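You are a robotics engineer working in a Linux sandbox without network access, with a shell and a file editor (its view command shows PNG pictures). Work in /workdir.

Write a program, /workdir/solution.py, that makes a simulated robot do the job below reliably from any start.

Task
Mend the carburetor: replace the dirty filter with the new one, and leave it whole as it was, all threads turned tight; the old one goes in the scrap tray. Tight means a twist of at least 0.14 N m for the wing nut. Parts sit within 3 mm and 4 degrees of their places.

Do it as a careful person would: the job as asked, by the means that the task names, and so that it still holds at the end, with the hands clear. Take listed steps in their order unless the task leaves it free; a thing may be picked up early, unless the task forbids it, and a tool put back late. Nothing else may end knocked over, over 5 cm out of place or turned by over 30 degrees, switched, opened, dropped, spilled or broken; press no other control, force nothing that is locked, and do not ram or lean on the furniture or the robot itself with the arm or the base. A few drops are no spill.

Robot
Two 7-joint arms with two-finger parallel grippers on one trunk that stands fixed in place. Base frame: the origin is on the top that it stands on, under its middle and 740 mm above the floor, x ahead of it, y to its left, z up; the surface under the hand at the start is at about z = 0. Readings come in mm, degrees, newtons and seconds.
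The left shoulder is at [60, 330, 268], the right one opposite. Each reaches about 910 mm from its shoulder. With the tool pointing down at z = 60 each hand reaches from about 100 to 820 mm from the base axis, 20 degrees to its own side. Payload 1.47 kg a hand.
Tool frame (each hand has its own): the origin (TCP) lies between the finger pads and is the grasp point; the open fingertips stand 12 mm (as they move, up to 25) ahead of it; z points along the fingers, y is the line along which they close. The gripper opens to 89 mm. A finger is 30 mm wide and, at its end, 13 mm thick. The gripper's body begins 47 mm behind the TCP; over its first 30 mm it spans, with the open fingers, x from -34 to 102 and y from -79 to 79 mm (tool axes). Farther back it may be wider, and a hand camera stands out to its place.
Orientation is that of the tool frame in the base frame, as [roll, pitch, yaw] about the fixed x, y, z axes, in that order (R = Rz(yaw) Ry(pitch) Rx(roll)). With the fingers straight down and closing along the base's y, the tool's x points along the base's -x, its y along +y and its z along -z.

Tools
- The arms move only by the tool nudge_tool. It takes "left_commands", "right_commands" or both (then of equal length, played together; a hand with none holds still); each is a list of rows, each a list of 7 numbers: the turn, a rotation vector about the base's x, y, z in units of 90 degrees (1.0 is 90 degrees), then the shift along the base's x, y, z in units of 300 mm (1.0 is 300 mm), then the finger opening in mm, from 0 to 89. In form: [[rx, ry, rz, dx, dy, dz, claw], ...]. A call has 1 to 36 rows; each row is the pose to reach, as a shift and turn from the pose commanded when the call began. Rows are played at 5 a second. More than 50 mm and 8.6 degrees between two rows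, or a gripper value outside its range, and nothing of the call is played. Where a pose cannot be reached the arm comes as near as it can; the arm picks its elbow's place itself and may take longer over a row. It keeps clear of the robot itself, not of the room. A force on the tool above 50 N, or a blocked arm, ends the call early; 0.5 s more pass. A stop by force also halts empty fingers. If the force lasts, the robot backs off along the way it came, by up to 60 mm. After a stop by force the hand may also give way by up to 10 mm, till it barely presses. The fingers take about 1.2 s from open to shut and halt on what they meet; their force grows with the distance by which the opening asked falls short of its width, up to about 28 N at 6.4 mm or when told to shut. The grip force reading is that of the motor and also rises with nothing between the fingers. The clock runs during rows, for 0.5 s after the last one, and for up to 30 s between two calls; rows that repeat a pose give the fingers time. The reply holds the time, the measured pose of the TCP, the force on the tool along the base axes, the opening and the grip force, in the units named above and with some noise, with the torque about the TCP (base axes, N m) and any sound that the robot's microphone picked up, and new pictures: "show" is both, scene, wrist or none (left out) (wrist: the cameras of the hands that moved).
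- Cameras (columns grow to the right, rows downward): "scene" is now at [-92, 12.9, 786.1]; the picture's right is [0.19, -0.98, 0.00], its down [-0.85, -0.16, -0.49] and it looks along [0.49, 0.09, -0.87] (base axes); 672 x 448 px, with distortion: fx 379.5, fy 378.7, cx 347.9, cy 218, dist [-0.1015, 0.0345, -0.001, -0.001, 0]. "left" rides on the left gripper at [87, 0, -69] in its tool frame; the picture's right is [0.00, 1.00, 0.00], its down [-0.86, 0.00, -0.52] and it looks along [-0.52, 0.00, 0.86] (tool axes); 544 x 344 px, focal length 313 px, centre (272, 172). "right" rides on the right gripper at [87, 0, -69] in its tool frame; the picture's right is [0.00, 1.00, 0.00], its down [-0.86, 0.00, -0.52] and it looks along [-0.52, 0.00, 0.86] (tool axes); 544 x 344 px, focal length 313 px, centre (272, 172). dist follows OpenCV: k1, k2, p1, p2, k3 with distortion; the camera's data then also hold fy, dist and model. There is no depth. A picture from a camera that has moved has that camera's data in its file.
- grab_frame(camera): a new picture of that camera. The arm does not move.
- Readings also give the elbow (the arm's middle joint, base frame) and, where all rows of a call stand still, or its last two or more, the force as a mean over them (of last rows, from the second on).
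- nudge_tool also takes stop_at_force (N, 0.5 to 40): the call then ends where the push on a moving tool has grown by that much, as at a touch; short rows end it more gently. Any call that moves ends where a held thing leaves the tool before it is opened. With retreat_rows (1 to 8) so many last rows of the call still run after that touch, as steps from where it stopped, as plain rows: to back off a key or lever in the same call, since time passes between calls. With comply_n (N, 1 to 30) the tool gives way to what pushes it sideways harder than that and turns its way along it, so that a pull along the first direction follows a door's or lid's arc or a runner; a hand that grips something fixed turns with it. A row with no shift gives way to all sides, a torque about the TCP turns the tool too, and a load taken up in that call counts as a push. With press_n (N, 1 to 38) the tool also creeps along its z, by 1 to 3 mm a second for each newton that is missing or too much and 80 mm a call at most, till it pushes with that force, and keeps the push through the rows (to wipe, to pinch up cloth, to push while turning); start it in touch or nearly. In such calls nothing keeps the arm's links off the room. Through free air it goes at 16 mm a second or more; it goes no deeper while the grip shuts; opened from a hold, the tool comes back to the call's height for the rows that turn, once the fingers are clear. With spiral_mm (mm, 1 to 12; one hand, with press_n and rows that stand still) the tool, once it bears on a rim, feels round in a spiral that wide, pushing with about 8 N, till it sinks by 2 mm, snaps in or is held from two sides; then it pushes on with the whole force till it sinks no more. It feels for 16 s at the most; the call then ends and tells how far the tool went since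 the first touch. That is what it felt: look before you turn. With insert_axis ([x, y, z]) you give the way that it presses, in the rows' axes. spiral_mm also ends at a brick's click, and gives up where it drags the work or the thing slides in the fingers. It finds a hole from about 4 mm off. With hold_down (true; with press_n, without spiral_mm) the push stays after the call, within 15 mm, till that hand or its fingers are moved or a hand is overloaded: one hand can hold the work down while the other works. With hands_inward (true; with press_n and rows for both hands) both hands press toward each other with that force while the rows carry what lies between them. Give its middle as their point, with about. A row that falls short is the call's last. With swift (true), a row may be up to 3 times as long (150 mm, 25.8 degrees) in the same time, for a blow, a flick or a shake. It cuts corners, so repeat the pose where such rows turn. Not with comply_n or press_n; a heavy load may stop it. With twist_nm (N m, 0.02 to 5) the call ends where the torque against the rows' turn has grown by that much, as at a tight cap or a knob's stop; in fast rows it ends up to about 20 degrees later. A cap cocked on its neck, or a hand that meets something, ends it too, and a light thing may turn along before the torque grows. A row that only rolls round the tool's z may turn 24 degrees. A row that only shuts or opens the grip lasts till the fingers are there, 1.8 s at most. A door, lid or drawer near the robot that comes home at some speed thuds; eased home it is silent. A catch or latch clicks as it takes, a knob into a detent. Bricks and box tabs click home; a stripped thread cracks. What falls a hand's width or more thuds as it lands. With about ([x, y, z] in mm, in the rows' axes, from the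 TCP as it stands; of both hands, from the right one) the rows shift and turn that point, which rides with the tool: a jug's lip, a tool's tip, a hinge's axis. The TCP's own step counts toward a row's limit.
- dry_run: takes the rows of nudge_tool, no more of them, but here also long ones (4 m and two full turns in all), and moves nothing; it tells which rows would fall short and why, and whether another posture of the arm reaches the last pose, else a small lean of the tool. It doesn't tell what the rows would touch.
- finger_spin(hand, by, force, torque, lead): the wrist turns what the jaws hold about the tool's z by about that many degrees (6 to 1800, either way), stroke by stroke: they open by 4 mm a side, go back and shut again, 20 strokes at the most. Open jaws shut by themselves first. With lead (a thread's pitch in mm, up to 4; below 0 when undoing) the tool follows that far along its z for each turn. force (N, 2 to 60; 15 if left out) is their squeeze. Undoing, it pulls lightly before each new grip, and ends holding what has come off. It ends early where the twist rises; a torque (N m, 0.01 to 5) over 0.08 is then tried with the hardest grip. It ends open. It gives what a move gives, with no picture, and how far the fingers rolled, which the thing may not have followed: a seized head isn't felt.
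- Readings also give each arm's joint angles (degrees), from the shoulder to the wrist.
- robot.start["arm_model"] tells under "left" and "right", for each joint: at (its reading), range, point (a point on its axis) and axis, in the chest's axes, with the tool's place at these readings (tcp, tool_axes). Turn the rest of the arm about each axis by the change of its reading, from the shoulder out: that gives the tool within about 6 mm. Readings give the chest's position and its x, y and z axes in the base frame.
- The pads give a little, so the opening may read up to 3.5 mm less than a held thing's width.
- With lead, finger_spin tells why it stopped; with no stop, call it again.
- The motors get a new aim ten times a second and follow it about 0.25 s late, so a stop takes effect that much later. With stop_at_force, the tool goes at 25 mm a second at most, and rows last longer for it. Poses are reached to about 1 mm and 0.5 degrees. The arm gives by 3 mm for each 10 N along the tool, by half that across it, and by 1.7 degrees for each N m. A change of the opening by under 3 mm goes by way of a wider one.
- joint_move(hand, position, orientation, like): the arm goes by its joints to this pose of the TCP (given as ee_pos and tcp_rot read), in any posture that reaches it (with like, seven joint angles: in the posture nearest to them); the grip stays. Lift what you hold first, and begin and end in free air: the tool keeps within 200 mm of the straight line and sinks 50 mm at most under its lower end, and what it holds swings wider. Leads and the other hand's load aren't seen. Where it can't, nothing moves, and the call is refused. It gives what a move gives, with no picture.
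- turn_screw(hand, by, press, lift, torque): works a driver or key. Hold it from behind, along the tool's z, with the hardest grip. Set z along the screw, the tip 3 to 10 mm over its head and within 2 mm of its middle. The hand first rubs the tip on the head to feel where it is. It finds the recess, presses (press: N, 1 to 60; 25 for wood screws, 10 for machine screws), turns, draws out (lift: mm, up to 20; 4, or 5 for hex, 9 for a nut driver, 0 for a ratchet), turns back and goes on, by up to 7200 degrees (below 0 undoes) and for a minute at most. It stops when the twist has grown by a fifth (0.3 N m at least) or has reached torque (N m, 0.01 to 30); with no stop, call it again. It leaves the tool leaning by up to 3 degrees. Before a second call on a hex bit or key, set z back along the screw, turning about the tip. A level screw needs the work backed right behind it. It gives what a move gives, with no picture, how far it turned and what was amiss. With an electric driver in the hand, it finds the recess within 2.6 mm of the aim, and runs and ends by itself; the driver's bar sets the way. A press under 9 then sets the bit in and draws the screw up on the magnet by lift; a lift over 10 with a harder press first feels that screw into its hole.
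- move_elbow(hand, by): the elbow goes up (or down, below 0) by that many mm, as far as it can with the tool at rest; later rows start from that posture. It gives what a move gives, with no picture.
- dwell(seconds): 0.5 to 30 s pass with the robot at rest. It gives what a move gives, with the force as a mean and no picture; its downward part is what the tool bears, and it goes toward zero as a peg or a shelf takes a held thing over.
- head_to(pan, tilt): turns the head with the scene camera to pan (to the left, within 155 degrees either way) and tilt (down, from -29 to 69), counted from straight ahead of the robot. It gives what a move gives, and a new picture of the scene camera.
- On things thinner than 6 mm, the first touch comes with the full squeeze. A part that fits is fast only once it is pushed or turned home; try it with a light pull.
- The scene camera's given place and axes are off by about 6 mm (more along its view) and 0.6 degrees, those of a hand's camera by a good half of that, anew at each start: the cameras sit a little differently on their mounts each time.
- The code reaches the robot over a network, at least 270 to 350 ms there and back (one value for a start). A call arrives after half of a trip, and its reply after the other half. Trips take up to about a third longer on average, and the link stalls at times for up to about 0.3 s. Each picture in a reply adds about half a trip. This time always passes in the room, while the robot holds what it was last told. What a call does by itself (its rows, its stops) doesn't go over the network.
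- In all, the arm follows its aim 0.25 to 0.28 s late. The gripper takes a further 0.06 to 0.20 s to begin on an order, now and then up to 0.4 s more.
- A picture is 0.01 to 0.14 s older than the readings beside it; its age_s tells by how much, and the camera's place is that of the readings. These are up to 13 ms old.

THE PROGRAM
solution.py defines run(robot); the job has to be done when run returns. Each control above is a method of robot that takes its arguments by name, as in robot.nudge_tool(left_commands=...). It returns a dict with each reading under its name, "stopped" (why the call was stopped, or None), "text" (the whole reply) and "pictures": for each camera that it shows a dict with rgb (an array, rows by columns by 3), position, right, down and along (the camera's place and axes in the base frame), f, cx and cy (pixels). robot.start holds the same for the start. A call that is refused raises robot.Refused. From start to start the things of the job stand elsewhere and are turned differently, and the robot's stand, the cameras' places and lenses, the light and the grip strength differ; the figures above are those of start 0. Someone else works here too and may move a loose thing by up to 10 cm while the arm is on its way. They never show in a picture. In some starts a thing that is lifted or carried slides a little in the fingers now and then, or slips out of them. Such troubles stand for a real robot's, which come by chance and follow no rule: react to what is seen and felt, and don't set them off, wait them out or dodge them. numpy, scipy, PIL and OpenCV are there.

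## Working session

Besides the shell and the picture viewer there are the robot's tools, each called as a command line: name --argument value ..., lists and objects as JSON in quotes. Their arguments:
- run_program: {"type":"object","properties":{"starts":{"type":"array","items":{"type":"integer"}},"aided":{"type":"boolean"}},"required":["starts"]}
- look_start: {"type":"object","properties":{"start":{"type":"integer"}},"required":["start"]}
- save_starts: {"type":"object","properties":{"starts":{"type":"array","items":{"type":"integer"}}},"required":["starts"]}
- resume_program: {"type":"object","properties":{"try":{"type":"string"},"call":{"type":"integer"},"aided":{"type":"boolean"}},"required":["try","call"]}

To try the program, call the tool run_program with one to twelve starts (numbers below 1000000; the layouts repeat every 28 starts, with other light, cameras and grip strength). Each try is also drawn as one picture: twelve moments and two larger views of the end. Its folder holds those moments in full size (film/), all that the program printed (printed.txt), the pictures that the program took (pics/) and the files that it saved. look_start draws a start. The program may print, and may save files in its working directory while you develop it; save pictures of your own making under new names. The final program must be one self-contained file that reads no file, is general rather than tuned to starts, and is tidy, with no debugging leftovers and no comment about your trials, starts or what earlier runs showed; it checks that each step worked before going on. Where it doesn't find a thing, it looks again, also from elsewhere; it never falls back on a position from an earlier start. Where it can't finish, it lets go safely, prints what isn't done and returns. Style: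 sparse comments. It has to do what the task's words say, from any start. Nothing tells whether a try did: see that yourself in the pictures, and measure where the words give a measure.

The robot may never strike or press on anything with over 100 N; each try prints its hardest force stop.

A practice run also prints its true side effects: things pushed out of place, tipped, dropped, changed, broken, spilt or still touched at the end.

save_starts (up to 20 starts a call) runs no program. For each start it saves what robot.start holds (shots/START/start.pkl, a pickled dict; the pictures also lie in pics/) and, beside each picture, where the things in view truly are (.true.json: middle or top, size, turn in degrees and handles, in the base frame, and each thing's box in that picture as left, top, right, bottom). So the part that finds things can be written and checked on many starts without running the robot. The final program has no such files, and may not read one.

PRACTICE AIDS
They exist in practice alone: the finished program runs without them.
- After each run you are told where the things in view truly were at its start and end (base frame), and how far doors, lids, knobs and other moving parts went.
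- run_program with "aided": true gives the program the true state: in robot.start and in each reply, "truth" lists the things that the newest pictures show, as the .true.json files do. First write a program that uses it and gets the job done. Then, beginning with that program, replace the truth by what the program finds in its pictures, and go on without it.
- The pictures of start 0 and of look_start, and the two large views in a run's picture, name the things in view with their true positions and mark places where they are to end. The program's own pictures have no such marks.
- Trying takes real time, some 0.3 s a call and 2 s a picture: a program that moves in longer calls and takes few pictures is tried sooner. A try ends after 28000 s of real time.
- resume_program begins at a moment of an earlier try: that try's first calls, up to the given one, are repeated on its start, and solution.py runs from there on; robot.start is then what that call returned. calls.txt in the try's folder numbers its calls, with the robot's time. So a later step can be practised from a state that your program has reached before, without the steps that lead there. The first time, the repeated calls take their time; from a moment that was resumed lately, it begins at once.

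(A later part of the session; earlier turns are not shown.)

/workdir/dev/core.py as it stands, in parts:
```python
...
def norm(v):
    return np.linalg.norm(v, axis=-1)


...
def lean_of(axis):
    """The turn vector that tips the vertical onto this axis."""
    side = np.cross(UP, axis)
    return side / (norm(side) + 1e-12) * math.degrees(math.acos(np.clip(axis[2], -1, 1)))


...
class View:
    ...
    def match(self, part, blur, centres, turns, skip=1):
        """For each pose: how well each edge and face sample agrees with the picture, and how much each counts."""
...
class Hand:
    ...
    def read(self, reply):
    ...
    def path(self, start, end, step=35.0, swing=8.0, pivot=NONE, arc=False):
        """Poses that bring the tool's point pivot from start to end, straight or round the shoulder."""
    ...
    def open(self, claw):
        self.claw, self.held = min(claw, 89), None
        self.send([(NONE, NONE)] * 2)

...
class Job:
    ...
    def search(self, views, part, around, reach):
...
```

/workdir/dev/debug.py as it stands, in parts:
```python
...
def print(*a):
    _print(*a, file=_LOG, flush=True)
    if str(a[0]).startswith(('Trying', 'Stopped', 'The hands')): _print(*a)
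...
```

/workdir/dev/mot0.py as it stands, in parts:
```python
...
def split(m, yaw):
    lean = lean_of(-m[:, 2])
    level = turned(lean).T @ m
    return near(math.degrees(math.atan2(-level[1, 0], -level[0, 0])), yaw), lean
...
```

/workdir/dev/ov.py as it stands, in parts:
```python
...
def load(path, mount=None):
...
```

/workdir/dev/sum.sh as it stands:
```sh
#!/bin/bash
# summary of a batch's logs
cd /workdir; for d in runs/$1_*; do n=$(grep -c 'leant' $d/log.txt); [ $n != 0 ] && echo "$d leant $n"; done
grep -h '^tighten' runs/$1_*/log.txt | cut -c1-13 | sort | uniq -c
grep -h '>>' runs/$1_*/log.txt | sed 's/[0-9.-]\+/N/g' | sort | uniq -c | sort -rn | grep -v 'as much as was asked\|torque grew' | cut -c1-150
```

run_program --starts '[124,125,126,127,128,129,130,131,132,133,134,135]' --aided true

```text
start 124: the program ran to its end; ended at 610 s after 276 calls; force stops 0; side effects: none; picture: runs/040_start124/film.png
truly, at the start (base frame, mm): new filter middle [323.0, -172.0, 25.0], turned -104.0 degrees; air cleaner top middle [300.0, 30.0, 159.0], turned 90.0 degrees; wing nut middle [300.0, 30.0, 184.0], turned 90.0 degrees; dirty filter middle [300.0, 30.0, 123.0], turned 90.0 degrees; air scrap top [280.0, 310.0, 4.0], turned 90.0 degrees; scrap tray middle [280.0, 310.0, 18.0], turned 90.0 degrees
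truly, at the end (base frame, mm): new filter middle [300.0, 29.0, 123.0], turned -104.0 degrees; air cleaner top middle [301.0, 30.0, 158.0], turned 89.0 degrees; wing nut middle [300.0, 30.0, 183.0], turned -122.0 degrees; dirty filter middle [280.0, 308.0, 29.0], turned -2.0 degrees; air scrap top [280.0, 310.0, 4.0], turned 90.0 degrees

start 125: the program ran to its end; ended at 606 s after 280 calls; force stops 0; side effects: none; picture: runs/040_start125/film.png
truly, at the start (base frame, mm): new filter middle [329.0, -165.0, 25.0], turned -77.0 degrees; air cleaner top middle [300.0, 30.0, 159.0], turned 90.0 degrees; wing nut middle [300.0, 30.0, 184.0], turned 90.0 degrees; dirty filter middle [300.0, 30.0, 123.0], turned 90.0 degrees; air scrap top [280.0, 310.0, 4.0], turned 90.0 degrees; scrap tray middle [280.0, 310.0, 18.0], turned 90.0 degrees
truly, at the end (base frame, mm): new filter middle [300.0, 30.0, 123.0], turned -77.0 degrees; air cleaner top middle [301.0, 30.0, 158.0], turned 89.0 degrees; wing nut middle [300.0, 30.0, 183.0], turned -130.0 degrees; dirty filter middle [278.0, 306.0, 29.0], turned -2.0 degrees; air scrap top [280.0, 310.0, 4.0], turned 90.0 degrees

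start 126: the program ran to its end; ended at 615 s after 275 calls; force stops 0; side effects: none; picture: runs/040_start126/film.png
truly, at the start (base frame, mm): new filter middle [238.0, -242.0, 25.0], turned 151.0 degrees; air cleaner top middle [300.0, 30.0, 159.0], turned 90.0 degrees; wing nut middle [300.0, 30.0, 184.0], turned 90.0 degrees; dirty filter middle [300.0, 30.0, 123.0], turned 90.0 degrees; air scrap top [280.0, 310.0, 4.0], turned 90.0 degrees; scrap tray middle [280.0, 310.0, 18.0], turned 90.0 degrees
truly, at the end (base frame, mm): new filter middle [301.0, 30.0, 123.0], turned 151.0 degrees; air cleaner top middle [301.0, 30.0, 158.0], turned 89.0 degrees; wing nut middle [300.0, 30.0, 183.0], turned -66.0 degrees; dirty filter middle [280.0, 305.0, 29.0], turned 90.0 degrees; air scrap top [280.0, 310.0, 4.0], turned 90.0 degrees

start 127: the program ran to its end; ended at 600 s after 284 calls; force stops 0; side effects: none; picture: runs/040_start127/film.png
truly, at the start (base frame, mm): new filter middle [309.0, -193.0, 25.0], turned -65.0 degrees; air cleaner top middle [300.0, 30.0, 159.0], turned 90.0 degrees; wing nut middle [300.0, 30.0, 184.0], turned 90.0 degrees; dirty filter middle [300.0, 30.0, 123.0], turned 90.0 degrees; air scrap top [280.0, 310.0, 4.0], turned 90.0 degrees; scrap tray middle [280.0, 310.0, 18.0], turned 90.0 degrees
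truly, at the end (base frame, mm): new filter middle [300.0, 29.0, 123.0], turned -67.0 degrees; air cleaner top middle [301.0, 30.0, 158.0], turned 89.0 degrees; wing nut middle [300.0, 30.0, 183.0], turned 170.0 degrees; dirty filter middle [280.0, 309.0, 29.0], turned -78.0 degrees; air scrap top [280.0, 310.0, 4.0], turned 90.0 degrees

start 128: the program ran to its end; ended at 629 s after 284 calls; force stops 0; side effects: none; picture: runs/040_start128/film.png
truly, at the start (base frame, mm): new filter middle [368.0, -196.0, 25.0], turned -109.0 degrees; air cleaner top middle [300.0, 30.0, 159.0], turned 90.0 degrees; wing nut middle [300.0, 30.0, 184.0], turned 90.0 degrees; dirty filter middle [300.0, 30.0, 123.0], turned 90.0 degrees; air scrap top [280.0, 310.0, 4.0], turned 90.0 degrees
truly, at the end (base frame, mm): new filter middle [299.0, 30.0, 123.0], turned -111.0 degrees; air cleaner top middle [301.0, 30.0, 158.0], turned 89.0 degrees; wing nut middle [300.0, 30.0, 183.0], turned -127.0 degrees; dirty filter middle [279.0, 309.0, 29.0], turned 88.0 degrees; air scrap top [280.0, 310.0, 4.0], turned 90.0 degrees
Trying again: the hand met something above the dirty filter.

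start 129: the program ran to its end; ended at 679 s after 306 calls; force stops 0; side effects: none; picture: runs/040_start129/film.png
truly, at the start (base frame, mm): new filter middle [354.0, -144.0, 25.0], turned 41.0 degrees; air cleaner top middle [300.0, 30.0, 159.0], turned 90.0 degrees; wing nut middle [300.0, 30.0, 184.0], turned 90.0 degrees; dirty filter middle [300.0, 30.0, 123.0], turned 90.0 degrees; air scrap top [280.0, 310.0, 4.0], turned 90.0 degrees; scrap tray middle [280.0, 310.0, 18.0], turned 90.0 degrees
truly, at the end (base frame, mm): new filter middle [301.0, 30.0, 123.0], turned 40.0 degrees; air cleaner top middle [299.0, 29.0, 158.0], turned 89.0 degrees; wing nut middle [300.0, 30.0, 183.0], turned -128.0 degrees; dirty filter middle [277.0, 309.0, 29.0], turned 90.0 degrees; air scrap top [280.0, 310.0, 4.0], turned 90.0 degrees
Trying again: the wing nut touched nothing.

start 130: the program ran to its end; ended at 631 s after 282 calls; force stops 0; side effects: none; picture: runs/040_start130/film.png
truly, at the start (base frame, mm): new filter middle [325.0, -187.0, 25.0], turned 55.0 degrees; air cleaner top middle [300.0, 80.0, 159.0], turned 90.0 degrees; wing nut middle [300.0, 80.0, 184.0], turned 90.0 degrees; dirty filter middle [300.0, 80.0, 123.0], turned 90.0 degrees; air scrap top [280.0, 360.0, 4.0], turned 90.0 degrees; scrap tray middle [280.0, 360.0, 18.0], turned 90.0 degrees
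truly, at the end (base frame, mm): new filter middle [301.0, 80.0, 123.0], turned 54.0 degrees; air cleaner top middle [301.0, 80.0, 158.0], turned 90.0 degrees; wing nut middle [300.0, 80.0, 183.0], turned -128.0 degrees; dirty filter middle [278.0, 362.0, 29.0], turned -75.0 degrees; air scrap top [280.0, 360.0, 4.0], turned 90.0 degrees; scrap tray middle [280.0, 360.0, 18.0], turned 90.0 degrees

start 131: the program ran to its end; ended at 598 s after 276 calls; force stops 0; side effects: none; picture: runs/040_start131/film.png
truly, at the start (base frame, mm): new filter middle [333.0, -272.0, 25.0], turned -30.0 degrees; air cleaner top middle [300.0, 30.0, 159.0], turned 90.0 degrees; wing nut middle [300.0, 30.0, 184.0], turned 90.0 degrees; dirty filter middle [300.0, 30.0, 123.0], turned 90.0 degrees; air scrap top [280.0, 310.0, 4.0], turned 90.0 degrees; scrap tray middle [280.0, 310.0, 18.0], turned 90.0 degrees
truly, at the end (base frame, mm): new filter middle [301.0, 30.0, 123.0], turned -30.0 degrees; air cleaner top middle [300.0, 29.0, 158.0], turned 88.0 degrees; wing nut middle [300.0, 30.0, 183.0], turned 133.0 degrees; dirty filter middle [280.0, 308.0, 29.0], turned -1.0 degrees; air scrap top [280.0, 310.0, 4.0], turned 90.0 degrees

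start 132: the program ran to its end; ended at 600 s after 270 calls; force stops 0; side effects: none; picture: runs/040_start132/film.png
truly, at the start (base frame, mm): new filter middle [209.0, -193.0, 25.0], turned -90.0 degrees; air cleaner top middle [300.0, 30.0, 159.0], turned 90.0 degrees; wing nut middle [300.0, 30.0, 184.0], turned 90.0 degrees; dirty filter middle [300.0, 30.0, 123.0], turned 90.0 degrees; air scrap top [280.0, 310.0, 4.0], turned 90.0 degrees
truly, at the end (base frame, mm): new filter middle [300.0, 30.0, 123.0], turned -91.0 degrees; air cleaner top middle [300.0, 30.0, 158.0], turned 89.0 degrees; wing nut middle [300.0, 30.0, 183.0], turned 48.0 degrees; dirty filter middle [278.0, 308.0, 29.0], turned -1.0 degrees; air scrap top [280.0, 310.0, 4.0], turned 90.0 degrees

start 133: the program ran to its end; ended at 619 s after 281 calls; force stops 0; side effects: none; picture: runs/040_start133/film.png
truly, at the start (base frame, mm): new filter middle [296.0, -294.0, 25.0], turned -161.0 degrees; air cleaner top middle [300.0, 30.0, 159.0], turned 90.0 degrees; wing nut middle [300.0, 30.0, 184.0], turned 90.0 degrees; dirty filter middle [300.0, 30.0, 123.0], turned 90.0 degrees; air scrap top [280.0, 310.0, 4.0], turned 90.0 degrees; scrap tray middle [280.0, 310.0, 18.0], turned 90.0 degrees
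truly, at the end (base frame, mm): new filter middle [300.0, 31.0, 123.0], turned -161.0 degrees; air cleaner top middle [301.0, 31.0, 158.0], turned 89.0 degrees; wing nut middle [300.0, 30.0, 183.0], turned -132.0 degrees; dirty filter middle [279.0, 310.0, 29.0], turned -78.0 degrees; air scrap top [280.0, 310.0, 4.0], turned 90.0 degrees

start 134: the program ran to its end; ended at 696 s after 315 calls; force stops 0; side effects: none; picture: runs/040_start134/film.png
truly, at the start (base frame, mm): new filter middle [167.0, -151.0, 25.0], turned 141.0 degrees; air cleaner top middle [300.0, 130.0, 159.0], turned 90.0 degrees; wing nut middle [300.0, 130.0, 184.0], turned 90.0 degrees; dirty filter middle [300.0, 130.0, 123.0], turned 90.0 degrees; scrap tray middle [280.0, 410.0, 18.0], turned 90.0 degrees
truly, at the end (base frame, mm): new filter middle [301.0, 130.0, 123.0], turned 159.0 degrees; air cleaner top middle [301.0, 130.0, 158.0], turned 173.0 degrees; wing nut middle [300.0, 130.0, 183.0], turned 53.0 degrees; dirty filter middle [280.0, 409.0, 29.0], turned 94.0 degrees; air scrap top [280.0, 410.0, 4.0], turned 90.0 degrees; scrap tray middle [280.0, 410.0, 18.0], turned 90.0 degrees
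Trying again: missed the wing nut.

start 135: the program ran to its end; ended at 607 s after 275 calls; force stops 0; side effects: none; picture: runs/040_start135/film.png
truly, at the start (base frame, mm): new filter middle [326.0, -239.0, 25.0], turned -39.0 degrees; air cleaner top middle [300.0, 30.0, 159.0], turned 90.0 degrees; wing nut middle [300.0, 30.0, 184.0], turned 90.0 degrees; dirty filter middle [300.0, 30.0, 123.0], turned 90.0 degrees; air scrap top [280.0, 310.0, 4.0], turned 90.0 degrees; scrap tray middle [280.0, 310.0, 18.0], turned 90.0 degrees
truly, at the end (base frame, mm): new filter middle [299.0, 30.0, 123.0], turned -39.0 degrees; air cleaner top middle [299.0, 31.0, 158.0], turned 89.0 degrees; wing nut middle [300.0, 30.0, 183.0], turned -127.0 degrees; dirty filter middle [277.0, 307.0, 29.0], turned 75.0 degrees; air scrap top [280.0, 310.0, 4.0], turned 90.0 degrees
```

```bash
cd /workdir; bash dev/sum.sh 040
```

```text
      1 tighten RAISE
     12 tighten True 
```

```bash
cd /workdir; grep -n -B12 -A8 'Trying' runs/040_start128/log.txt | grep -v 'pred\|pic' | cut -c1-190; echo; grep -n -B20 -A12 'Trying' runs/040_start129/log.txt | grep -v 'pred\|pic' | cut -c1-190
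```

```text
164-  search dirty filter [300.5  30.8  98. ] t0 e0.89 c1.00 s0.90 sc0.33 | [302.3  51.4   0. ] t0 e0.43 c1.00 s0.93 sc0.16 | [299.9  44.4   0. ] t0 e0.44 c1.00 s0.93 sc0.15 0.8s
165-settle True dirty filter [300.5  31.   98.2] yaw 0 tilt 0.6 e0.89 c1.00 s0.90 TRUE [300.0, 30.0, 123.0] yaw 90.0 tilt 0 err [0.5 0.7 0.2]
166-find  dirty filter [300.5  31.   98.2] yaw 0 tilt 0.6 e0.89 c1.00 s0.90 TRUE [300.0, 30.0, 123.0] yaw 90.0 tilt 0 err [0.5 0.7 0.2]
167-  . l nudge 4  [241.1, 65.2, 259.7] a60 l1 w 52.1 F [ 0.5 -1.4  1.1] Mz -0.04 j3 6 j7 -67 el -14 t 260.4
168-  . l nudge 3  [240.7, 64.3, 200.1] a60 l1 w 52.1 F [-0.7  0.6 -0.7] Mz 0.01 j3 7 j7 -67 el -3 t 261.9
171-track 0.6 dirty filter [300.7  30.5  98.2] yaw 0 tilt 0.6 e0.85 c1.00 s0.65 TRUE [300.0, 30.0, 123.0] yaw 90.0 tilt 0 err [0.7 0.2 0.2]
172-  . l nudge 2  [241.2, 64.3, 185.0] a60 l1 w 52.1 F [-0.1  1.1  0.8] Mz 0.0 j3 7 j7 -67 el 0 t 263.8
173-  . l nudge 10 {'stop_at_force': 6} [241.2, 64.7, 148.2] a60 l1 w 52.1 F [0.4 0.8 0.2] Mz 0.01 j3 8 j7 -66 el 11 t 266.6
174-     >> stopped in row 10 (left hand): the force on the tool changed by as much as was asked; the commanded pose now lies on the row's line, as far along as the tool got
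175:Trying again: the hand met something above the dirty filter.
176-  . l nudge 2  [234.8, 69.7, 140.6] a60 l2 w 70.5 F [-9.1  4.2 -5.2] Mz -0.12 j3 8 j7 -66 el 11 t 268.4
177-  . l nudge 5  [240.8, 63.7, 261.9] a60 l1 w 74.1 F [0.6 0.7 0.5] Mz 0.01 j3 7 j7 -67 el -14 t 270.2
178-recover  
179-  . l nudge 4  [313.1, 48.6, 260.5] a60 l0 w 80.0 F [-1.   0.1 -1. ] Mz 0.0 j3 3 j7 -72 el 26 t 272.1
181-  search dirty filter [300.6  30.7  98. ] t0 e0.94 c1.00 s0.80 sc0.33 | [320.2  40.6   0. ] t0 e0.51 c1.00 s1.00 sc0.18 | [320.2  40.6   0. ] t0 e0.51 c1.00 s1.00 sc0.18 0.6s
182-settle True dirty filter [300.5  30.8  98.2] yaw 0 tilt 0.3 e0.95 c1.00 s0.80 TRUE [300.0, 30.0, 123.0] yaw 90.0 tilt 0 err [0.6 0.7 0.2]
183-find  dirty filter [300.5  30.8  98.2] yaw 0 tilt 0.3 e0.95 c1.00 s0.80 TRUE [300.0, 30.0, 123.0] yaw 90.0 tilt 0 err [0.6 0.7 0.2]

280-  . r nudge 3  [480.5, -58.9, 260.7] a-91 l0 w 48.2 F [ 1.3 -0.2  0.7] Mz -0.02 j3 -2 j7 -57 el 120 t 402.1
281-  . r nudge 7  [480.0, -57.7, 82.6] a-91 l0 w 48.2 F [ 0.4 -0.4 -0.5] Mz 0.0 j3 -4 j7 -57 el 172 t 404.3
284-track 0.7 wing nut [480.6 -59.5   0. ] yaw -92 tilt 0.0 e0.81 c1.00 s1.00 TRUE [481.0, -60.0, 10.0] yaw -91.0 tilt 0 err [-0.4  0.5 -0.5]
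285-  . r nudge 2  [480.0, -58.9, 68.4] a-92 l0 w 48.2 F [ 0.2 -0.6  0.4] Mz 0.0 j3 -4 j7 -57 el 179 t 406.3
286-  . r nudge 10 {'stop_at_force': 6} [481.2, -59.6, 27.4] a-92 l0 w 48.2 F [ 0.5 -0.5  0.8] Mz 0.01 j3 -3 j7 -57 el 200 t 409.3
287-  . r nudge 2  [481.2, -59.6, 27.4] a-92 l0 w 14.4 F [-0.1 -0.1 -0.1] Mz 0.0 j3 -3 j7 -57 el 200 t 411.3
288-  . r nudge 5  [482.1, -59.8, 41.9] a-92 l0 w 14.4 F [-0.3 -0.3  0.3] Mz 0.01 j3 -3 j7 -57 el 191 t 413.2
289-  . r nudge 8  [480.2, -57.6, 261.2] a-92 l0 w 14.4 F [0.2 0.5 0. ] Mz 0.02 j3 -2 j7 -55 el 125 t 415.8
290-  . r nudge 13  [301.4, 28.3, 259.6] a-3 l0 w 14.4 F [-0.2 -0.3 -0.5] Mz 0.03 j3 9 j7 -122 el 59 t 419.4
293-check_hold  wing nut [305.   28.  227.7] yaw -3 tilt 3.7 e0.80 c1.00 s1.00 TRUE [302.0, 28.0, 242.0] yaw -3.0 tilt 0 err [ 2.4  0.1 -4.8] off [-3.6 -0.1 31.9]
294-  . r nudge 3  [300.3, 29.8, 222.7] a-3 l4 w 14.4 F [ 0.   0.1 -0.9] Mz -0.01 j3 9 j7 -124 el 70 t 422.0
296-check_hold  wing nut [308.7  29.3 179.6] yaw -3 tilt 8.4 e0.65 c1.00 s1.00 TRUE [300.0, 30.0, 205.0] yaw -3.0 tilt 4 err [ 10.1  -0.8 -16. ] off [-11.1  -0.1  42.5]
297-  . r nudge 3  [285.8, 31.6, 222.0] a-3 l5 w 14.4 F [ 0.9 -0.4 -0.4] Mz 0.03 j3 12 j7 -116 el 54 t 424.5
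298-  . r nudge 7 {'stop_at_force': 3} [284.8, 30.5, 214.8] a-3 l5 w 14.4 F [-0.5  0.   0. ] Mz 0.01 j3 12 j7 -116 el 54 t 426.8
299-lower RAISED Slipped('the wing nut touched nothing')
300:Trying again: the wing nut touched nothing.
301-  . r nudge 3  [286.7, 30.1, 259.5] a-3 l5 w 14.4 F [1.2 0.7 0. ] Mz -0.04 j3 12 j7 -117 el 44 t 428.2
303-free_spot [ 410. -350.    0.] wing nut [301.3  29.2 218.1] yaw -3 tilt 0.1 e0.65 c1.00 s1.00 TRUE [289.0, 30.0, 242.0] yaw -3.0 tilt 5 err [ 12.3  -0.8 -14.4]
304-  . r nudge 14  [407.3, -335.5, 258.2] a-72 l5 w 14.4 F [-1.2  0.4 -0.4] Mz 0.03 j3 -15 j7 -98 el -19 t 433.4
307-check_hold  wing nut [ 408.2 -338.9  229.6] yaw -72 tilt 5.0 e0.77 c1.00 s1.00 TRUE [408.0, -337.0, 241.0] yaw -72.0 tilt 5 err [-0.  -1.1 -1.9] off [-1.  -0.2 28.8]
308-  . r nudge 7  [411.4, -350.2, 82.0] a-72 l0 w 14.4 F [ 0.   0.2 -0.4] Mz -0.01 j3 -24 j7 -106 el 75 t 436.9
309-  . r nudge 11 {'stop_at_force': 5} [408.4, -348.7, 35.7] a-72 l0 w 14.4 F [ 0.6  0.2 -0.1] Mz -0.04 j3 -24 j7 -112 el 117 t 440.0
310-  . r nudge 13 {'stop_at_force': 4} [407.9, -348.5, 27.1] a-72 l0 w 14.4 F [-0.6  0.3  0.1] Mz -0.02 j3 -24 j7 -113 el 125 t 442.6
311-     >> stopped in row 8 (right hand): the force on the tool changed by as much as was asked; the commanded pose now lies on the row's line, as far along as the tool got
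312-lower -1.7 wing nut [ 408.2 -349.4   -1.7] yaw -73 tilt 0.2 e0.77 c1.00 s1.00 TRUE [408.0, -349.0, 10.0] yaw -72.0 tilt 0 err [ 0.2 -0.4 -2.2]
```

```bash
cd /workdir; grep -n '^find\|^Trying\|^Stopped\|^lower\|leant\|heard\|RAISED\|^check_hold\|^nut_\|^free\|^tighten' runs/040_start134/log.txt | cut -c1-190
```

```text
19:nut_on_stud True wing nut [300.4 129.3 172.9] yaw 90 tilt 0.0 e0.74 c1.00 s1.00 TRUE [300.0, 130.0, 184.0] yaw 90.0 tilt 0 err [ 0.4 -0.7 -1.6]
71:nut_holds False wing nut [300.3 129.2 180.4] yaw -90 tilt 0.0 e0.71 c0.75 s1.00 TRUE [300.0, 130.0, 199.0] yaw 90.0 tilt 0 err [ 0.3 -0.8 -9.1]
73:free_spot [ 400. -250.    0.] wing nut [300.  132.7 188.3] yaw -90 tilt 0.0 e0.71 c0.75 s1.00 TRUE [300.0, 130.0, 199.0] yaw 90.0 tilt 0 err [ 0.   2.7 -1.2]
78:check_hold  wing nut [ 400.  -252.3  231.9] yaw -89 tilt 0.7 e0.70 c0.99 s1.00 TRUE [400.0, -250.0, 244.0] yaw 91.0 tilt 0 err [ 0.1 -2.2 -2.6] off [-4.4  0.7 28.6]
83:lower -2.6 wing nut [ 400.5 -248.7   -2.6] yaw -89 tilt 0.5 e0.70 c0.99 s1.00 TRUE [400.0, -247.0, 10.0] yaw 91.0 tilt 0 err [ 0.5 -1.6 -3.1]
92:find  wing nut [ 400.6 -247.9    0. ] yaw 92 tilt 0.0 e0.71 c1.00 s1.00 TRUE [400.0, -247.0, 10.0] yaw 91.0 tilt 0 err [ 0.6 -0.9 -0.5]
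98:find  lid [300.4 129.4 142.5] yaw 0 tilt 0.4 e0.93 c1.00 s0.86 TRUE [300.0, 130.0, 159.0] yaw 90.0 tilt 0 err [ 0.4 -0.5 -1. ]
107:free_spot [390. -85.   0.] lid [300.4 128.8 157.6] yaw 0 tilt 0.5 e0.92 c1.00 s0.97 TRUE [300.0, 130.0, 173.0] yaw 90.0 tilt 0 err [ 0.3 -1.1  0.1]
112:check_hold  lid [391.1 -84.3 219.9] yaw 0 tilt 0.2 e0.79 c1.00 s0.72 TRUE [391.0, -84.0, 236.0] yaw 90.0 tilt 0 err [ 0.1 -0.2 -0.6] off [-0.1 -0.1 40.3]
117:lower 4.4 lid [389.9 -84.7   4.4] yaw 0 tilt 0.2 e0.79 c1.00 s0.72 TRUE [390.0, -85.0, 16.0] yaw 91.0 tilt 0 err [-0.1  0.4  3.9]
126:find  lid [391.8 -85.2   0. ] yaw 0 tilt 0.0 e0.98 c1.00 s1.00 TRUE [391.0, -84.0, 16.0] yaw 91.0 tilt 0 err [ 0.8 -1.2 -0.5]
146:find  scrap tray [279. 409.   0.] yaw -0 tilt 0.0 e0.98 c1.00 s1.00 TRUE err [-1. -1.  0.]
157:find  dirty filter [300.5 129.2  98. ] yaw 0 tilt 0.2 e0.88 c1.00 s0.90 TRUE [300.0, 130.0, 123.0] yaw 90.0 tilt 0 err [ 0.6 -0.9  0. ]
171:check_hold  dirty filter [279.  406.7 212.2] yaw 8 tilt 0.5 e0.92 c1.00 s0.28 TRUE [280.0, 406.0, 237.0] yaw 94.0 tilt 1 err [-0.9  0.4  0.2] off [ 0.9 70.  47.8]
178:lower -0.4 dirty filter [279.5 408.8   3.8] yaw 8 tilt 0.3 e0.95 c1.00 s0.25 TRUE [280.0, 409.0, 29.0] yaw 94.0 tilt 0 err [-0.4 -0.3 -0.2]
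187:find  dirty filter [280.2 408.3   3.6] yaw 8 tilt 0.9 e0.94 c1.00 s1.00 TRUE [280.0, 409.0, 29.0] yaw 94.0 tilt 0 err [ 0.6 -0.7 -0.5]
195:find  new filter [ 168.2 -152.     0. ] yaw 0 tilt 0.0 e1.00 c1.00 s1.00 TRUE [167.0, -151.0, 25.0] yaw 141.0 tilt 0 err [ 1.2 -1.   0. ]
209:check_hold  new filter [299.  131.5 209.7] yaw -0 tilt 0.6 e0.97 c1.00 s0.32 TRUE [300.0, 131.0, 236.0] yaw 145.0 tilt 1 err [-0.8  0.4 -1.3] off [  1.9 -70.2  48.8]
212:check_hold  new filter [300.5 129.9 115.1] yaw -0 tilt 0.6 e1.00 c1.00 s0.32 TRUE [301.0, 130.0, 141.0] yaw 145.0 tilt 1 err [-0.3 -0.3 -0.9] off [  1.9 -70.1  48.9]
216:lower -1.1 new filter [299.8 129.3  97.1] yaw -1 tilt 0.8 e1.00 c1.00 s0.32 TRUE [301.0, 130.0, 123.0] yaw 145.0 tilt 0 err [-0.8 -0.7 -0.9]
225:find  new filter [300.4 129.4  97.7] yaw -1 tilt 0.1 e1.00 c1.00 s0.80 TRUE [301.0, 130.0, 123.0] yaw 145.0 tilt 0 err [-0.6 -0.6 -0.3]
230:find  lid [391.8 -84.8   0. ] yaw 0 tilt 0.0 e0.94 c1.00 s1.00 TRUE [391.0, -84.0, 16.0] yaw 91.0 tilt 0 err [ 0.8 -0.8 -0.5]
244:check_hold  lid [299.2 129.4 218.7] yaw -0 tilt 0.5 e0.89 c1.00 s0.72 TRUE [299.0, 130.0, 235.0] yaw 95.0 tilt 0 err [ 0.1 -0.5 -0.8] off [ 0.1 -0.5 41.2]
247:check_hold  lid [300.3 129.2 187.5] yaw -0 tilt 0.5 e0.91 c1.00 s0.72 TRUE [300.0, 130.0, 204.0] yaw 95.0 tilt 0 err [ 0.2 -0.7 -1. ] off [ 0.1 -0.3 41.5]
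251:lower -0.6 lid [300.  130.1 142.4] yaw -0 tilt 0.4 e0.91 c1.00 s0.72 TRUE [300.0, 130.0, 159.0] yaw 95.0 tilt 0 err [-0.1  0.1 -1.1]
258:find  lid [300.4 130.3 142.6] yaw -0 tilt 0.6 e0.92 c1.00 s0.86 TRUE [300.0, 131.0, 159.0] yaw 95.0 tilt 0 err [ 0.3 -0.6 -0.9]
264:find  wing nut [ 400.6 -247.6    0. ] yaw 91 tilt 0.0 e0.73 c0.92 s1.00 TRUE [400.0, -247.0, 10.0] yaw 91.0 tilt 0 err [ 0.6 -0.6 -0.5]
278:check_hold  wing nut [303.9 128.4 229.4] yaw -178 tilt 0.6 e0.75 c1.00 s1.00 TRUE [301.0, 129.0, 243.0] yaw -178.0 tilt 0 err [ 2.8 -0.6 -4.1] off [-3.2 -1.2 30.7]
281:check_hold  wing nut [299.1 129.4 191.1] yaw -177 tilt 0.6 e0.73 c1.00 s1.00 TRUE [297.0, 130.0, 204.0] yaw -177.0 tilt 0 err [ 2.2 -0.6 -3.4] off [-2.1 -0.5 29.8]
284:lower -3.0 wing nut [300.9 129.5 179.5] yaw -177 tilt 0.5 e0.73 c1.00 s1.00 TRUE [300.0, 130.0, 191.0] yaw -178.0 tilt 0 err [ 0.9 -0.6 -2. ]
289:lower 0.4 wing nut [298.7 129.3 182.9] yaw -177 tilt 0.6 e0.73 c1.00 s1.00 TRUE [300.0, 130.0, 191.0] yaw -178.0 tilt 0 err [-1.2 -0.8  1.4]
298:nut_holds True wing nut [300.4 129.  181.3] yaw -88 tilt 0.4 e0.73 c1.00 s1.00 TRUE [300.0, 130.0, 191.0] yaw -87.0 tilt 0 err [ 0.4 -0.9 -0.2]
303:nut_on_stud True wing nut [300.4 131.  177.1] yaw 93 tilt 0.0 e0.79 c0.95 s1.00 TRUE [300.0, 130.0, 191.0] yaw -87.0 tilt 0 err [ 0.4  1.  -4.4]
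377:tighten RAISED Slipped('missed the wing nut')
378:Trying again: missed the wing nut.
391:find  wing nut [300.5 129.3 172.5] yaw 171 tilt 1.4 e0.69 c1.00 s1.00 TRUE [300.0, 130.0, 184.0] yaw 171.0 tilt 0 err [ 0.4 -0.9 -2. ]
428:tighten True 
432:nut_on_stud True wing nut [299.8 128.8 172.8] yaw 53 tilt 0.0 e0.68 c1.00 s1.00 TRUE [300.0, 130.0, 183.0] yaw 53.0 tilt 0 err [-0.2 -1.2 -0.7]
```

```bash
cd /workdir; sed -n '300,310p;355,432p' runs/040_start134/log.txt | grep -v 'pred\|pic' | cut -c1-160
```

```text
  . r nudge 2  [299.7, 130.5, 208.5] a-268 l0 w 69.9 F [ 0.2 -0.  -0. ] Mz -0.02 j3 -6 j7 149 el 106 t 430.3
  . r nudge 2  [299.4, 129.8, 230.6] a-268 l0 w 69.9 F [-0.7 -0.5 -0.1] Mz 0.0 j3 -6 j7 149 el 102 t 431.6
nut_on_stud True wing nut [300.4 131.  177.1] yaw 93 tilt 0.0 e0.79 c0.95 s1.00 TRUE [300.0, 130.0, 191.0] yaw -87.0 tilt 0 err [ 0.4  1.  -4.4]
  . r nudge 2  [300.1, 129.6, 259.8] a-268 l0 w 47.5 F [ 0.3  0.3 -0.1] Mz 0.0 j3 -6 j7 150 el 100 t 433.8
  . r nudge 24  [299.8, 129.3, 259.6] a-87 l0 w 47.5 F [-0.5  0.4 -1.1] Mz 0.02 j3 9 j7 -30 el 107 t 439.5
  . r nudge 2  [299.6, 128.7, 229.5] a-87 l0 w 47.5 F [-0.3  0.4  0. ] Mz 0.01 j3 9 j7 -30 el 109 t 440.7
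  . r nudge 6 {'stop_at_force': 6} [300.2, 128.9, 204.8] a-87 l0 w 47.5 F [ 0.1  0.6 -0.1] Mz -0.05 j3 9 j7 -29 el 116 t 442.8
  . r nudge 2  [300.0, 128.9, 204.9] a-87 l0 w 14.5 F [-0.2  0.   0.2] Mz 0.02 j3 9 j7 -29 el 116 t 444.9
  . r nudge 13 {'twist_nm': 0.15} [300.0, 130.9, 204.4] a-267 l0 w 14.5 F [-1.3  4.9 -0.1] Mz 0.05 j3 -7 j7 149 el 101 t 448.3
  . r nudge 2  [298.5, 128.5, 199.3] a-137 l0 w 14.6 F [-5.8 -6.3  5.8] Mz 0.03 j3 16 j7 22 el 124 t 590.4
  . r nudge 2  [298.4, 128.6, 199.3] a-140 l0 w 14.6 F [-8.  -6.9  7.7] Mz 0.04 j3 16 j7 25 el 121 t 591.6
  . r nudge 2  [298.4, 128.7, 199.3] a-143 l0 w 14.6 F [-7.8 -8.6  6.5] Mz 0.09 j3 16 j7 28 el 121 t 592.9
  . r nudge 2  [298.4, 128.9, 199.4] a-146 l1 w 14.6 F [-8.2 -7.7  5.7] Mz 0.08 j3 15 j7 31 el 119 t 594.2
  . r nudge 2  [298.5, 129.0, 199.4] a-149 l1 w 14.6 F [-9.6 -9.3  8. ] Mz 0.05 j3 15 j7 34 el 120 t 595.4
  . r nudge 2  [298.3, 129.0, 199.5] a-152 l1 w 14.6 F [-9.3 -8.7  8.8] Mz 0.05 j3 15 j7 37 el 121 t 596.7
  . r nudge 2  [298.3, 129.2, 199.5] a-155 l1 w 14.6 F [-11.4 -10.1   8.9] Mz 0.12 j3 14 j7 40 el 124 t 598.0
  . r nudge 2  [298.3, 129.3, 199.5] a-158 l1 w 14.6 F [-11.7  -7.    7.9] Mz 0.07 j3 14 j7 42 el 124 t 599.2
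  . r nudge 2  [298.5, 129.4, 199.5] a-161 l1 w 14.6 F [-13.9 -10.5  11.2] Mz 0.12 j3 14 j7 45 el 124 t 600.5
  . r nudge 2  [299.0, 129.6, 199.5] a-164 l1 w 14.6 F [-13.3  -9.    9.7] Mz 0.13 j3 14 j7 48 el 120 t 601.8
  . r nudge 2  [299.1, 129.7, 199.5] a-167 l1 w 14.6 F [-13.6 -10.2  11.1] Mz 0.08 j3 14 j7 51 el 120 t 603.0
  . r nudge 2  [299.3, 129.7, 199.4] a-170 l0 w 14.6 F [-13.4  -9.6  11.8] Mz 0.1 j3 13 j7 54 el 117 t 604.3
  . r nudge 2  [299.3, 129.8, 199.4] a-173 l0 w 14.6 F [-12.7  -8.6  11.1] Mz 0.09 j3 13 j7 57 el 118 t 605.6
  . r nudge 2  [299.5, 129.8, 199.4] a-176 l0 w 14.6 F [-11.9  -7.9  11.3] Mz 0.05 j3 13 j7 60 el 120 t 606.8
  . r nudge 2  [299.6, 130.0, 199.1] a-179 l0 w 14.6 F [-12.7  -8.6  12.4] Mz 0.06 j3 13 j7 63 el 121 t 608.1
  . r nudge 2  [299.8, 130.0, 199.1] a-182 l0 w 14.6 F [-12.7  -8.2  13.2] Mz 0.08 j3 12 j7 66 el 121 t 609.4
  . r nudge 2  [300.0, 130.0, 199.1] a-185 l0 w 14.6 F [-12.7  -9.2  13.6] Mz 0.21 j3 12 j7 69 el 121 t 610.6
  . r nudge 2  [300.1, 130.0, 199.1] a-188 l0 w 14.6 F [-13.   -8.9  12.9] Mz 0.17 j3 12 j7 72 el 121 t 611.9
  . r nudge 2  [300.2, 130.0, 199.4] a-191 l0 w 14.6 F [-13.8  -7.6  14.1] Mz 0.16 j3 12 j7 75 el 118 t 613.2
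  . r nudge 2  [300.2, 129.9, 199.3] a-191 l0 w 48.0 F [-0.3 -0.1  0.3] Mz -0.01 j3 12 j7 75 el 118 t 615.9
  . r nudge 10  [306.3, 128.6, 192.9] a-11 l0 w 48.0 F [-0.5 -0.1  0.2] Mz -0.01 j3 30 j7 -102 el 138 t 618.7
  . r nudge 2  [306.4, 128.5, 193.0] a-11 l0 w 44.8 F [-0.2 -0.2  0.8] Mz 0.01 j3 30 j7 -102 el 138 t 620.4
tighten RAISED Slipped('missed the wing nut')
Trying again: missed the wing nut.
  . r nudge 2  [306.4, 128.6, 192.9] a-12 l0 w 67.2 F [-0.1  0.1  0.1] Mz 0.02 j3 30 j7 -102 el 138 t 622.3
  . r nudge 3  [306.1, 128.4, 256.1] a-12 l0 w 67.2 F [-1.4 -0.4 -0.4] Mz -0.01 j3 30 j7 -103 el 124 t 623.7
recover  
  . r nudge 2  [324.4, 123.4, 257.1] a-15 l0 w 80.2 F [0.1 0.3 0.7] Mz 0.02 j3 29 j7 -101 el 130 t 625.2
  search wing nut [310.8 146.7 184.9] t120 e0.46 c1.00 s1.00 sc0.11 | [283.9 147.6 180.7] t90 e0.57 c1.00 s1.00 sc0.11 | [283.9 147.6 180.7] t90 e0.57 c1.00 s1.
settle False wing nut None yaw 169 tilt 0.0 e0.53 c1.00 s1.00 TRUE [300.0, 130.0, 184.0] yaw 171.0 tilt 0 err [-300. -130. -184.]
  . r nudge 13  [308.2, 124.9, 256.5] a-105 l0 w 80.2 F [0.1 0.1 0.1] Mz 0.0 j3 24 j7 -11 el 117 t 630.9
  search wing nut [300.5 129.6 174. ] t0 e0.66 c1.00 s1.00 sc0.15 | [300.5 129.6 174. ] t0 e0.66 c1.00 s1.00 sc0.15 | [312.4 156.2 181. ] t90 e0.39 c1.00 s1.00 
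settle True wing nut [300.5 129.3 172.5] yaw 171 tilt 1.4 e0.69 c1.00 s1.00 TRUE [300.0, 130.0, 184.0] yaw 171.0 tilt 0 err [ 0.4 -0.9 -2. ]
find  wing nut [300.5 129.3 172.5] yaw 171 tilt 1.4 e0.69 c1.00 s1.00 TRUE [300.0, 130.0, 184.0] yaw 171.0 tilt 0 err [ 0.4 -0.9 -2. ]
  . r nudge 14  [303.1, 129.1, 258.1] a-8 l0 w 48.5 F [ 0.1 -0.3  0.9] Mz 0.0 j3 32 j7 -106 el 124 t 637.8
  . r nudge 2  [302.8, 129.1, 223.5] a-8 l0 w 48.2 F [-0.3  1.1  0.8] Mz 0.03 j3 31 j7 -105 el 128 t 639.0
  . r nudge 6 {'stop_at_force': 6} [301.8, 128.6, 198.2] a-9 l0 w 48.4 F [ 0.5  0.6 -0.2] Mz 0.01 j3 31 j7 -104 el 133 t 641.1
  . r nudge 2  [301.9, 129.5, 199.3] a-8 l0 w 14.4 F [0.4 1.3 0.8] Mz 0.04 j3 31 j7 -104 el 133 t 643.1
  . r nudge 31 {'twist_nm': 0.15} [300.5, 128.1, 199.2] a-77 l0 w 14.4 F [-0.1  0.9  0.2] Mz -0.05 j3 25 j7 -36 el 126 t 648.4
     >> stopped in row 12 (right hand): the torque grew by the amount asked; the commanded pose is now the measured one
  . r nudge 2  [300.5, 128.1, 199.2] a-80 l0 w 14.4 F [ 0.1 -2.5 -2. ] Mz 0.03 j3 25 j7 -34 el 126 t 649.6
  . r nudge 2  [300.4, 128.1, 199.3] a-83 l0 w 14.4 F [-0.5 -4.7 -0.4] Mz 0.1 j3 25 j7 -31 el 129 t 650.9
  . r nudge 2  [300.3, 128.2, 199.3] a-86 l0 w 14.4 F [-1.2 -3.6  0. ] Mz 0.11 j3 24 j7 -28 el 128 t 652.2
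  . r nudge 2  [300.2, 128.3, 199.3] a-89 l1 w 14.4 F [-1.6 -5.8  0.2] Mz 0.12 j3 24 j7 -25 el 127 t 653.5
  . r nudge 2  [300.1, 128.3, 199.3] a-92 l0 w 14.4 F [-1.5 -4.6 -1.4] Mz 0.08 j3 24 j7 -22 el 125 t 654.7
  . r nudge 2  [300.1, 128.4, 199.4] a-95 l0 w 14.4 F [-0.7 -5.2 -0.8] Mz 0.04 j3 24 j7 -19 el 125 t 656.0
  . r nudge 2  [300.0, 128.4, 199.4] a-98 l0 w 14.4 F [-2.3 -6.3 -0.9] Mz 0.02 j3 23 j7 -16 el 125 t 657.3
  . r nudge 2  [299.7, 128.6, 199.6] a-101 l1 w 14.4 F [-2.  -6.9 -0.1] Mz 0.02 j3 23 j7 -13 el 128 t 658.5
  . r nudge 2  [299.7, 128.6, 199.6] a-104 l1 w 14.8 F [-3.  -7.5  1. ] Mz 0.15 j3 23 j7 -10 el 128 t 659.8
  . r nudge 2  [299.7, 128.7, 199.6] a-107 l0 w 14.8 F [-1.9 -8.2  0.7] Mz 0.15 j3 23 j7 -7 el 128 t 661.1
  . r nudge 2  [299.7, 128.9, 199.6] a-110 l0 w 14.8 F [-3.2 -8.2  0.6] Mz 0.15 j3 22 j7 -4 el 124 t 662.3
  . r nudge 2  [299.8, 129.1, 199.6] a-113 l1 w 14.8 F [-2.1 -7.2  0.3] Mz 0.17 j3 22 j7 -2 el 127 t 663.6
  . r nudge 2  [299.7, 129.4, 199.5] a-116 l0 w 15.3 F [-2.  -5.9  0.4] Mz 0.08 j3 22 j7 2 el 126 t 664.9
  . r nudge 2  [299.9, 129.7, 199.5] a-119 l0 w 15.3 F [-2.7 -5.1 -1.1] Mz 0.15 j3 22 j7 5 el 127 t 666.1
  . r nudge 2  [300.0, 129.9, 199.2] a-122 l0 w 15.3 F [-2.3 -5.2  0. ] Mz 0.08 j3 21 j7 8 el 128 t 667.4
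  . r nudge 2  [300.1, 130.1, 199.2] a-125 l0 w 15.9 F [-2.9 -1.8 -1.2] Mz 0.1 j3 21 j7 10 el 126 t 668.7
  . r nudge 2  [300.5, 130.4, 199.2] a-128 l0 w 15.9 F [-2.  -0.7 -2.6] Mz 0.13 j3 21 j7 14 el 125 t 669.9
  . r nudge 2  [300.4, 130.4, 199.3] a-130 l0 w 15.9 F [-2.2 -2.3 -2.1] Mz 0.17 j3 21 j7 16 el 125 t 671.2
  . r nudge 2  [300.4, 130.3, 199.3] a-133 l0 w 15.9 F [-2.4  2.  -4.7] Mz 0.23 j3 20 j7 19 el 127 t 672.5
  . r nudge 2  [300.4, 130.3, 199.3] a-136 l0 w 15.9 F [-2.6  0.  -2.9] Mz 0.2 j3 20 j7 22 el 127 t 673.7
  . r nudge 2  [300.5, 130.3, 199.3] a-140 l0 w 15.9 F [-2.2  1.2 -4.9] Mz 0.32 j3 20 j7 25 el 127 t 675.0
  . r nudge 2  [300.5, 130.3, 199.3] a-142 l0 w 15.9 F [-1.2  3.2 -5.1] Mz 0.3 j3 20 j7 28 el 125 t 676.3
  . r nudge 2  [300.5, 130.3, 199.2] a-142 l0 w 47.4 F [-0.2 -0.1 -0.3] Mz 0.03 j3 20 j7 28 el 125 t 678.6
  . r nudge 10  [301.3, 129.4, 201.1] a37 l0 w 47.4 F [-0.9 -0.4 -0.1] Mz -0.02 j3 38 j7 -148 el 139 t 681.4
  . r nudge 2  [300.4, 130.4, 200.9] a37 l0 w 15.8 F [-1.   1.2 -0. ] Mz 0.14 j3 38 j7 -148 el 139 t 683.5
  . r nudge 31 {'twist_nm': 0.15} [300.7, 130.5, 200.9] a36 l0 w 15.8 F [-0.2  1.  -0.5] Mz -0.03 j3 38 j7 -147 el 139 t 684.7
     >> stopped in row 2 (right hand): the torque grew by the amount asked; the commanded pose is now the measured one
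  . r nudge 2  [300.4, 130.3, 200.9] a34 l0 w 15.8 F [1.3 3.4 0.8] Mz 0.25 j3 38 j7 -144 el 141 t 686.0
  . r nudge 2  [300.4, 130.2, 200.9] a31 l0 w 15.7 F [0.9 1.5 3.5] Mz 0.35 j3 38 j7 -142 el 141 t 687.2
tighten True 
  . r nudge 2  [300.0, 128.2, 199.8] a30 l0 w 70.1 F [0.1 0.4 0.6] Mz -0.02 j3 38 j7 -141 el 138 t 689.3
  . r nudge 2  [299.3, 128.1, 224.0] a30 l0 w 70.1 F [0.3 0.1 0. ] Mz 0.01 j3 38 j7 -142 el 135 t 690.6
nut_on_stud True wing nut [299.8 128.8 172.8] yaw 53 tilt 0.0 e0.68 c1.00 s1.00 TRUE [300.0, 130.0, 183.0] yaw 53.0 tilt 0 err [-0.2 -1.2 -0.7]
```

```bash
cd /workdir; cat dev/ov.py | head -60; sed -n '290,296p' runs/040_start129/log.txt | grep pic
```

```text
"""helpers: load a dumped picture as core.View and draw a part on it"""
import sys, pickle, numpy as np, cv2, math
sys.path.insert(0, '/workdir/dev')
import core
from core import *
np.set_printoptions(precision=1, suppress=True, linewidth=200)
NAMES = {'lid': 'air cleaner top', 'scrap tray': 'air scrap'}
def load(path, mount=None):
    d = pickle.load(open(path, 'rb'))
    hidden = []
    if d['cam'] != 'scene':
        tip, y = fingertip(d['width']), d['width'] / 2
        outline = (-1, 1.5), (9, 1.5), (16, -18), (30, -40), (-1, -45)
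        hidden = [np.array([(x, s * (y + dy), tip + dz) for x in (-16, 16) for dy, dz in outline]) @ d['R'].T + d['p'] for s in (-1, 1)]
    v = View(d, d.get('mount', np.zeros(6)) if mount is None else mount, hidden)
    v.d = d
    v.truth = {t['name']: t for t in d.get('truth') or []}
    return v
def draw(v, part, poses, half=None, scale=5):
    c = np.array(v.pixels(poses[0][0] + poses[0][1][:, 2] * part.height / 2))
    half = half or int(part.radius * 1.5 * v.focal[0] / norm(poses[0][0] - v.eye))
    M = np.array([[scale, 0, scale * (half - c[0])], [0, scale, scale * (half - c[1])]], float)
    img = cv2.warpAffine(np.ascontiguousarray(v.picture['rgb'][..., ::-1]), M, (2 * half * scale,) * 2, flags=cv2.INTER_CUBIC)
    for (pos, turn), col in zip(poses, [(0, 0, 255), (0, 255, 255), (255, 0, 0)]):
        e, w, _, _ = v.match(part, 0.7, pos[None], turn[None])
        x, y = v.pixels(pos + part.edges[:, :3] @ turn.T)
        for a, b, ww in zip(x, y, w[0]):
            if ww > 0.2: cv2.circle(img, (int(round((a - c[0] + half) * scale)), int(round((b - c[1] + half) * scale))), 1, col, -1)
    return img
def tile(imgs, cols, size=420, out='/workdir/dev/v.png'):
    imgs = [cv2.resize(i, (size, size * i.shape[0] // i.shape[1]), interpolation=cv2.INTER_AREA) for i in imgs]
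    while len(imgs) % cols: imgs.append(0 * imgs[0])
    cv2.imwrite(out, np.vstack([np.hstack(imgs[i:i + cols]) for i in range(0, len(imgs), cols)]))
  pic 36 right
  pic 37 right
```

```bash
cd /workdir; cat > dev/t23.py <<'E'
import sys, re, glob; sys.path.insert(0, '/workdir/dev')
from ov import *
cases = []
for log in sorted(glob.glob('/workdir/runs/0[234]*_start*/log.txt')):
    L = open(log).read().split('\n'); n = None
    for l in L:
        m = re.match(r'  pic (\d+) (\w+)', l)
        if m: n = m.groups()
        if l.startswith('check_hold  wing nut') and 'TRUE' in l:
            p = log.replace('log.txt', f'{int(n[0]):03d}_{n[1]}.pkl')
            try: d = pickle.load(open(p, 'rb'))
            except Exception: continue
            t = {t['name']: t for t in d['truth']}.get('wing nut')
            if not t: continue
            err = np.array(re.search(r'err \[(.*?)\]', l).group(1).split(), float)
            tilt = float(re.search(r'tilt ([\d.]+)', l).group(1))
            off = (np.array(t['centre']) - d['p']) @ d['R'] + [0, 0, 9.5]
            cases.append((p, off, t['tilt'], norm(lean_of(-d['R'][:, 2])), err @ d['R'], tilt))
pickle.dump(cases, open('/workdir/dev/holds.pkl', 'wb'))
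print(len(cases))
off = np.array([c[1] for c in cases]); err = np.array([c[4] for c in cases])
print('true offset pct', np.percentile(off, [0, 2, 16, 50, 84, 98, 100], axis=0).T)
print('err pct', np.percentile(err, [0, 2, 16, 50, 84, 98, 100], axis=0).T)
print('est tilt pct', np.percentile([c[5] for c in cases], [50, 84, 95, 98, 100]))
for c in cases:
    if abs(c[1][0]) > 2.5 or abs(c[1][2] - 27.5) > 2.5 or c[2] > 2 or c[5] > 2.5: print(c[0][14:], c[1], 'true tilt', c[2], 'lean', round(c[3], 1), 'err', c[4], 'est tilt', c[5])
E
python dev/t23.py
```

```text
218
true offset pct [[-3.6 -2.4 -1.5 -0.2  0.8  1.8  3.6]
 [-0.8 -0.7 -0.5 -0.1  0.3  0.5  0.7]
 [22.6 23.9 25.8 27.  27.8 28.6 31.2]]
err pct [[-11.1  -5.   -4.1  -2.5  -1.1   0.7   5.1]
 [ -1.9  -1.   -0.6   0.    0.7   1.3   2. ]
 [ -3.8   0.3   1.8   3.3   4.5   5.6  15.3]]
est tilt pct [0.5 1.  2.4 3.8 8.4]
028_start61/006_right.pkl [-0.  -0.3 23.6] true tilt 0 lean 0.2 err [-1.9  1.1  2.1] est tilt 0.1
028_start61/041_right.pkl [ 1.3 -0.3 23.9] true tilt 0 lean 0.2 err [-2.1 -0.3  2.9] est tilt 0.3
028_start63/006_right.pkl [-0.8  0.2 23.3] true tilt 0 lean 0.7 err [-0.3 -0.6  0.8] est tilt 0.4
031_start66/006_right.pkl [ 0.6  0.1 31.2] true tilt 0 lean 0.6 err [-2.  -0.1  2.3] est tilt 0.3
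031_start66/045_right.pkl [-0.7 -0.3 22.9] true tilt 0 lean 0.1 err [-3.5 -0.3  3.1] est tilt 0.5
031_start66/046_right.pkl [-0.6  0.  22.6] true tilt 0 lean 0.1 err [-3.3 -0.5  3. ] est tilt 0.5
031_start68/006_right.pkl [ 0.1 -0.3 26.1] true tilt 0 lean 0.2 err [-2.4  0.7  3.1] est tilt 3.2
031_start78/034_right.pkl [ 0.4 -0.  27.4] true tilt 0 lean 0.1 err [-3.6 -0.2  4.9] est tilt 4.3
031_start78/035_right.pkl [-0.1 -0.1 27.9] true tilt 4 lean 4.4 err [-3.1 -0.6  4.7] est tilt 0.1
032_start86/035_right.pkl [-1.1  0.1 27.7] true tilt 0 lean 0.0 err [-2.2 -0.7  4. ] est tilt 2.6
032_start86/036_right.pkl [-0.5  0.3 27.7] true tilt 3 lean 2.4 err [-2.8 -0.6  3.9] est tilt 0.3
032_start88/037_right.pkl [ 0.3 -0.6 27.6] true tilt 0 lean 0.1 err [-3.1 -0.2  4. ] est tilt 3.6
032_start88/038_right.pkl [-0.2  0.1 27. ] true tilt 3 lean 3.6 err [-1.7 -0.5  3.6] est tilt 0.5
032_start89/034_right.pkl [-3.6  0.2 27.6] true tilt 0 lean 0.2 err [-4.3  0.6  4.7] est tilt 0.4
032_start89/035_right.pkl [-3.6 -0.5 27.1] true tilt 0 lean 0.2 err [-3.   1.   3.9] est tilt 0.2
032_start92/006_right.pkl [ 2.4 -0.5 24.9] true tilt 2 lean 0.3 err [-1.2  0.1  1.5] est tilt 1.0
039_start115/039_right.pkl [-2.9 -0.3 27.8] true tilt 0 lean 0.0 err [-2.6  0.9  4. ] est tilt 0.2
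040_start125/034_right.pkl [-1.8  0.2 27.2] true tilt 0 lean 0.3 err [-1.6 -0.7  4.4] est tilt 4.1
040_start125/035_right.pkl [-0.8 -0.2 27.1] true tilt 4 lean 3.6 err [-1.5 -0.4  3.1] est tilt 3.7
040_start126/035_right.pkl [ 0.7 -0.1 30.6] true tilt 3 lean 0.3 err [-3.  -0.9  3.1] est tilt 0.1
040_start126/036_right.pkl [ 1.  -0.2 29.9] true tilt 3 lean 0.2 err [-1.6 -0.6  2.6] est tilt 0.8
040_start128/006_right.pkl [ 2.2 -0.3 23.9] true tilt 1 lean 0.1 err [-0.8  2.   2.2] est tilt 1.2
040_start129/036_right.pkl [-0.6 -0.3 27.1] true tilt 0 lean 0.1 err [-2.4  0.2  4.8] est tilt 3.7
040_start129/037_right.pkl [-0.8  0.2 27.2] true tilt 4 lean 3.6 err [-11.1  -0.2  15.3] est tilt 8.4
040_start129/039_right.pkl [-0.1  0.2 26.8] true tilt 5 lean 5.0 err [-0.9 -0.3  2. ] est tilt 5.0
040_start129/042_right.pkl [-0.6 -0.6 27.9] true tilt 1 lean 0.4 err [-2.9  0.3  5. ] est tilt 3.9
040_start129/043_right.pkl [-0.9 -0.3 27.9] true tilt 4 lean 3.6 err [-2.6 -0.1  4.8] est tilt 0.3
040_start135/006_right.pkl [ 3.6  0.1 27.4] true tilt 2 lean 0.1 err [-2.4 -0.5  3.1] est tilt 1.7
```

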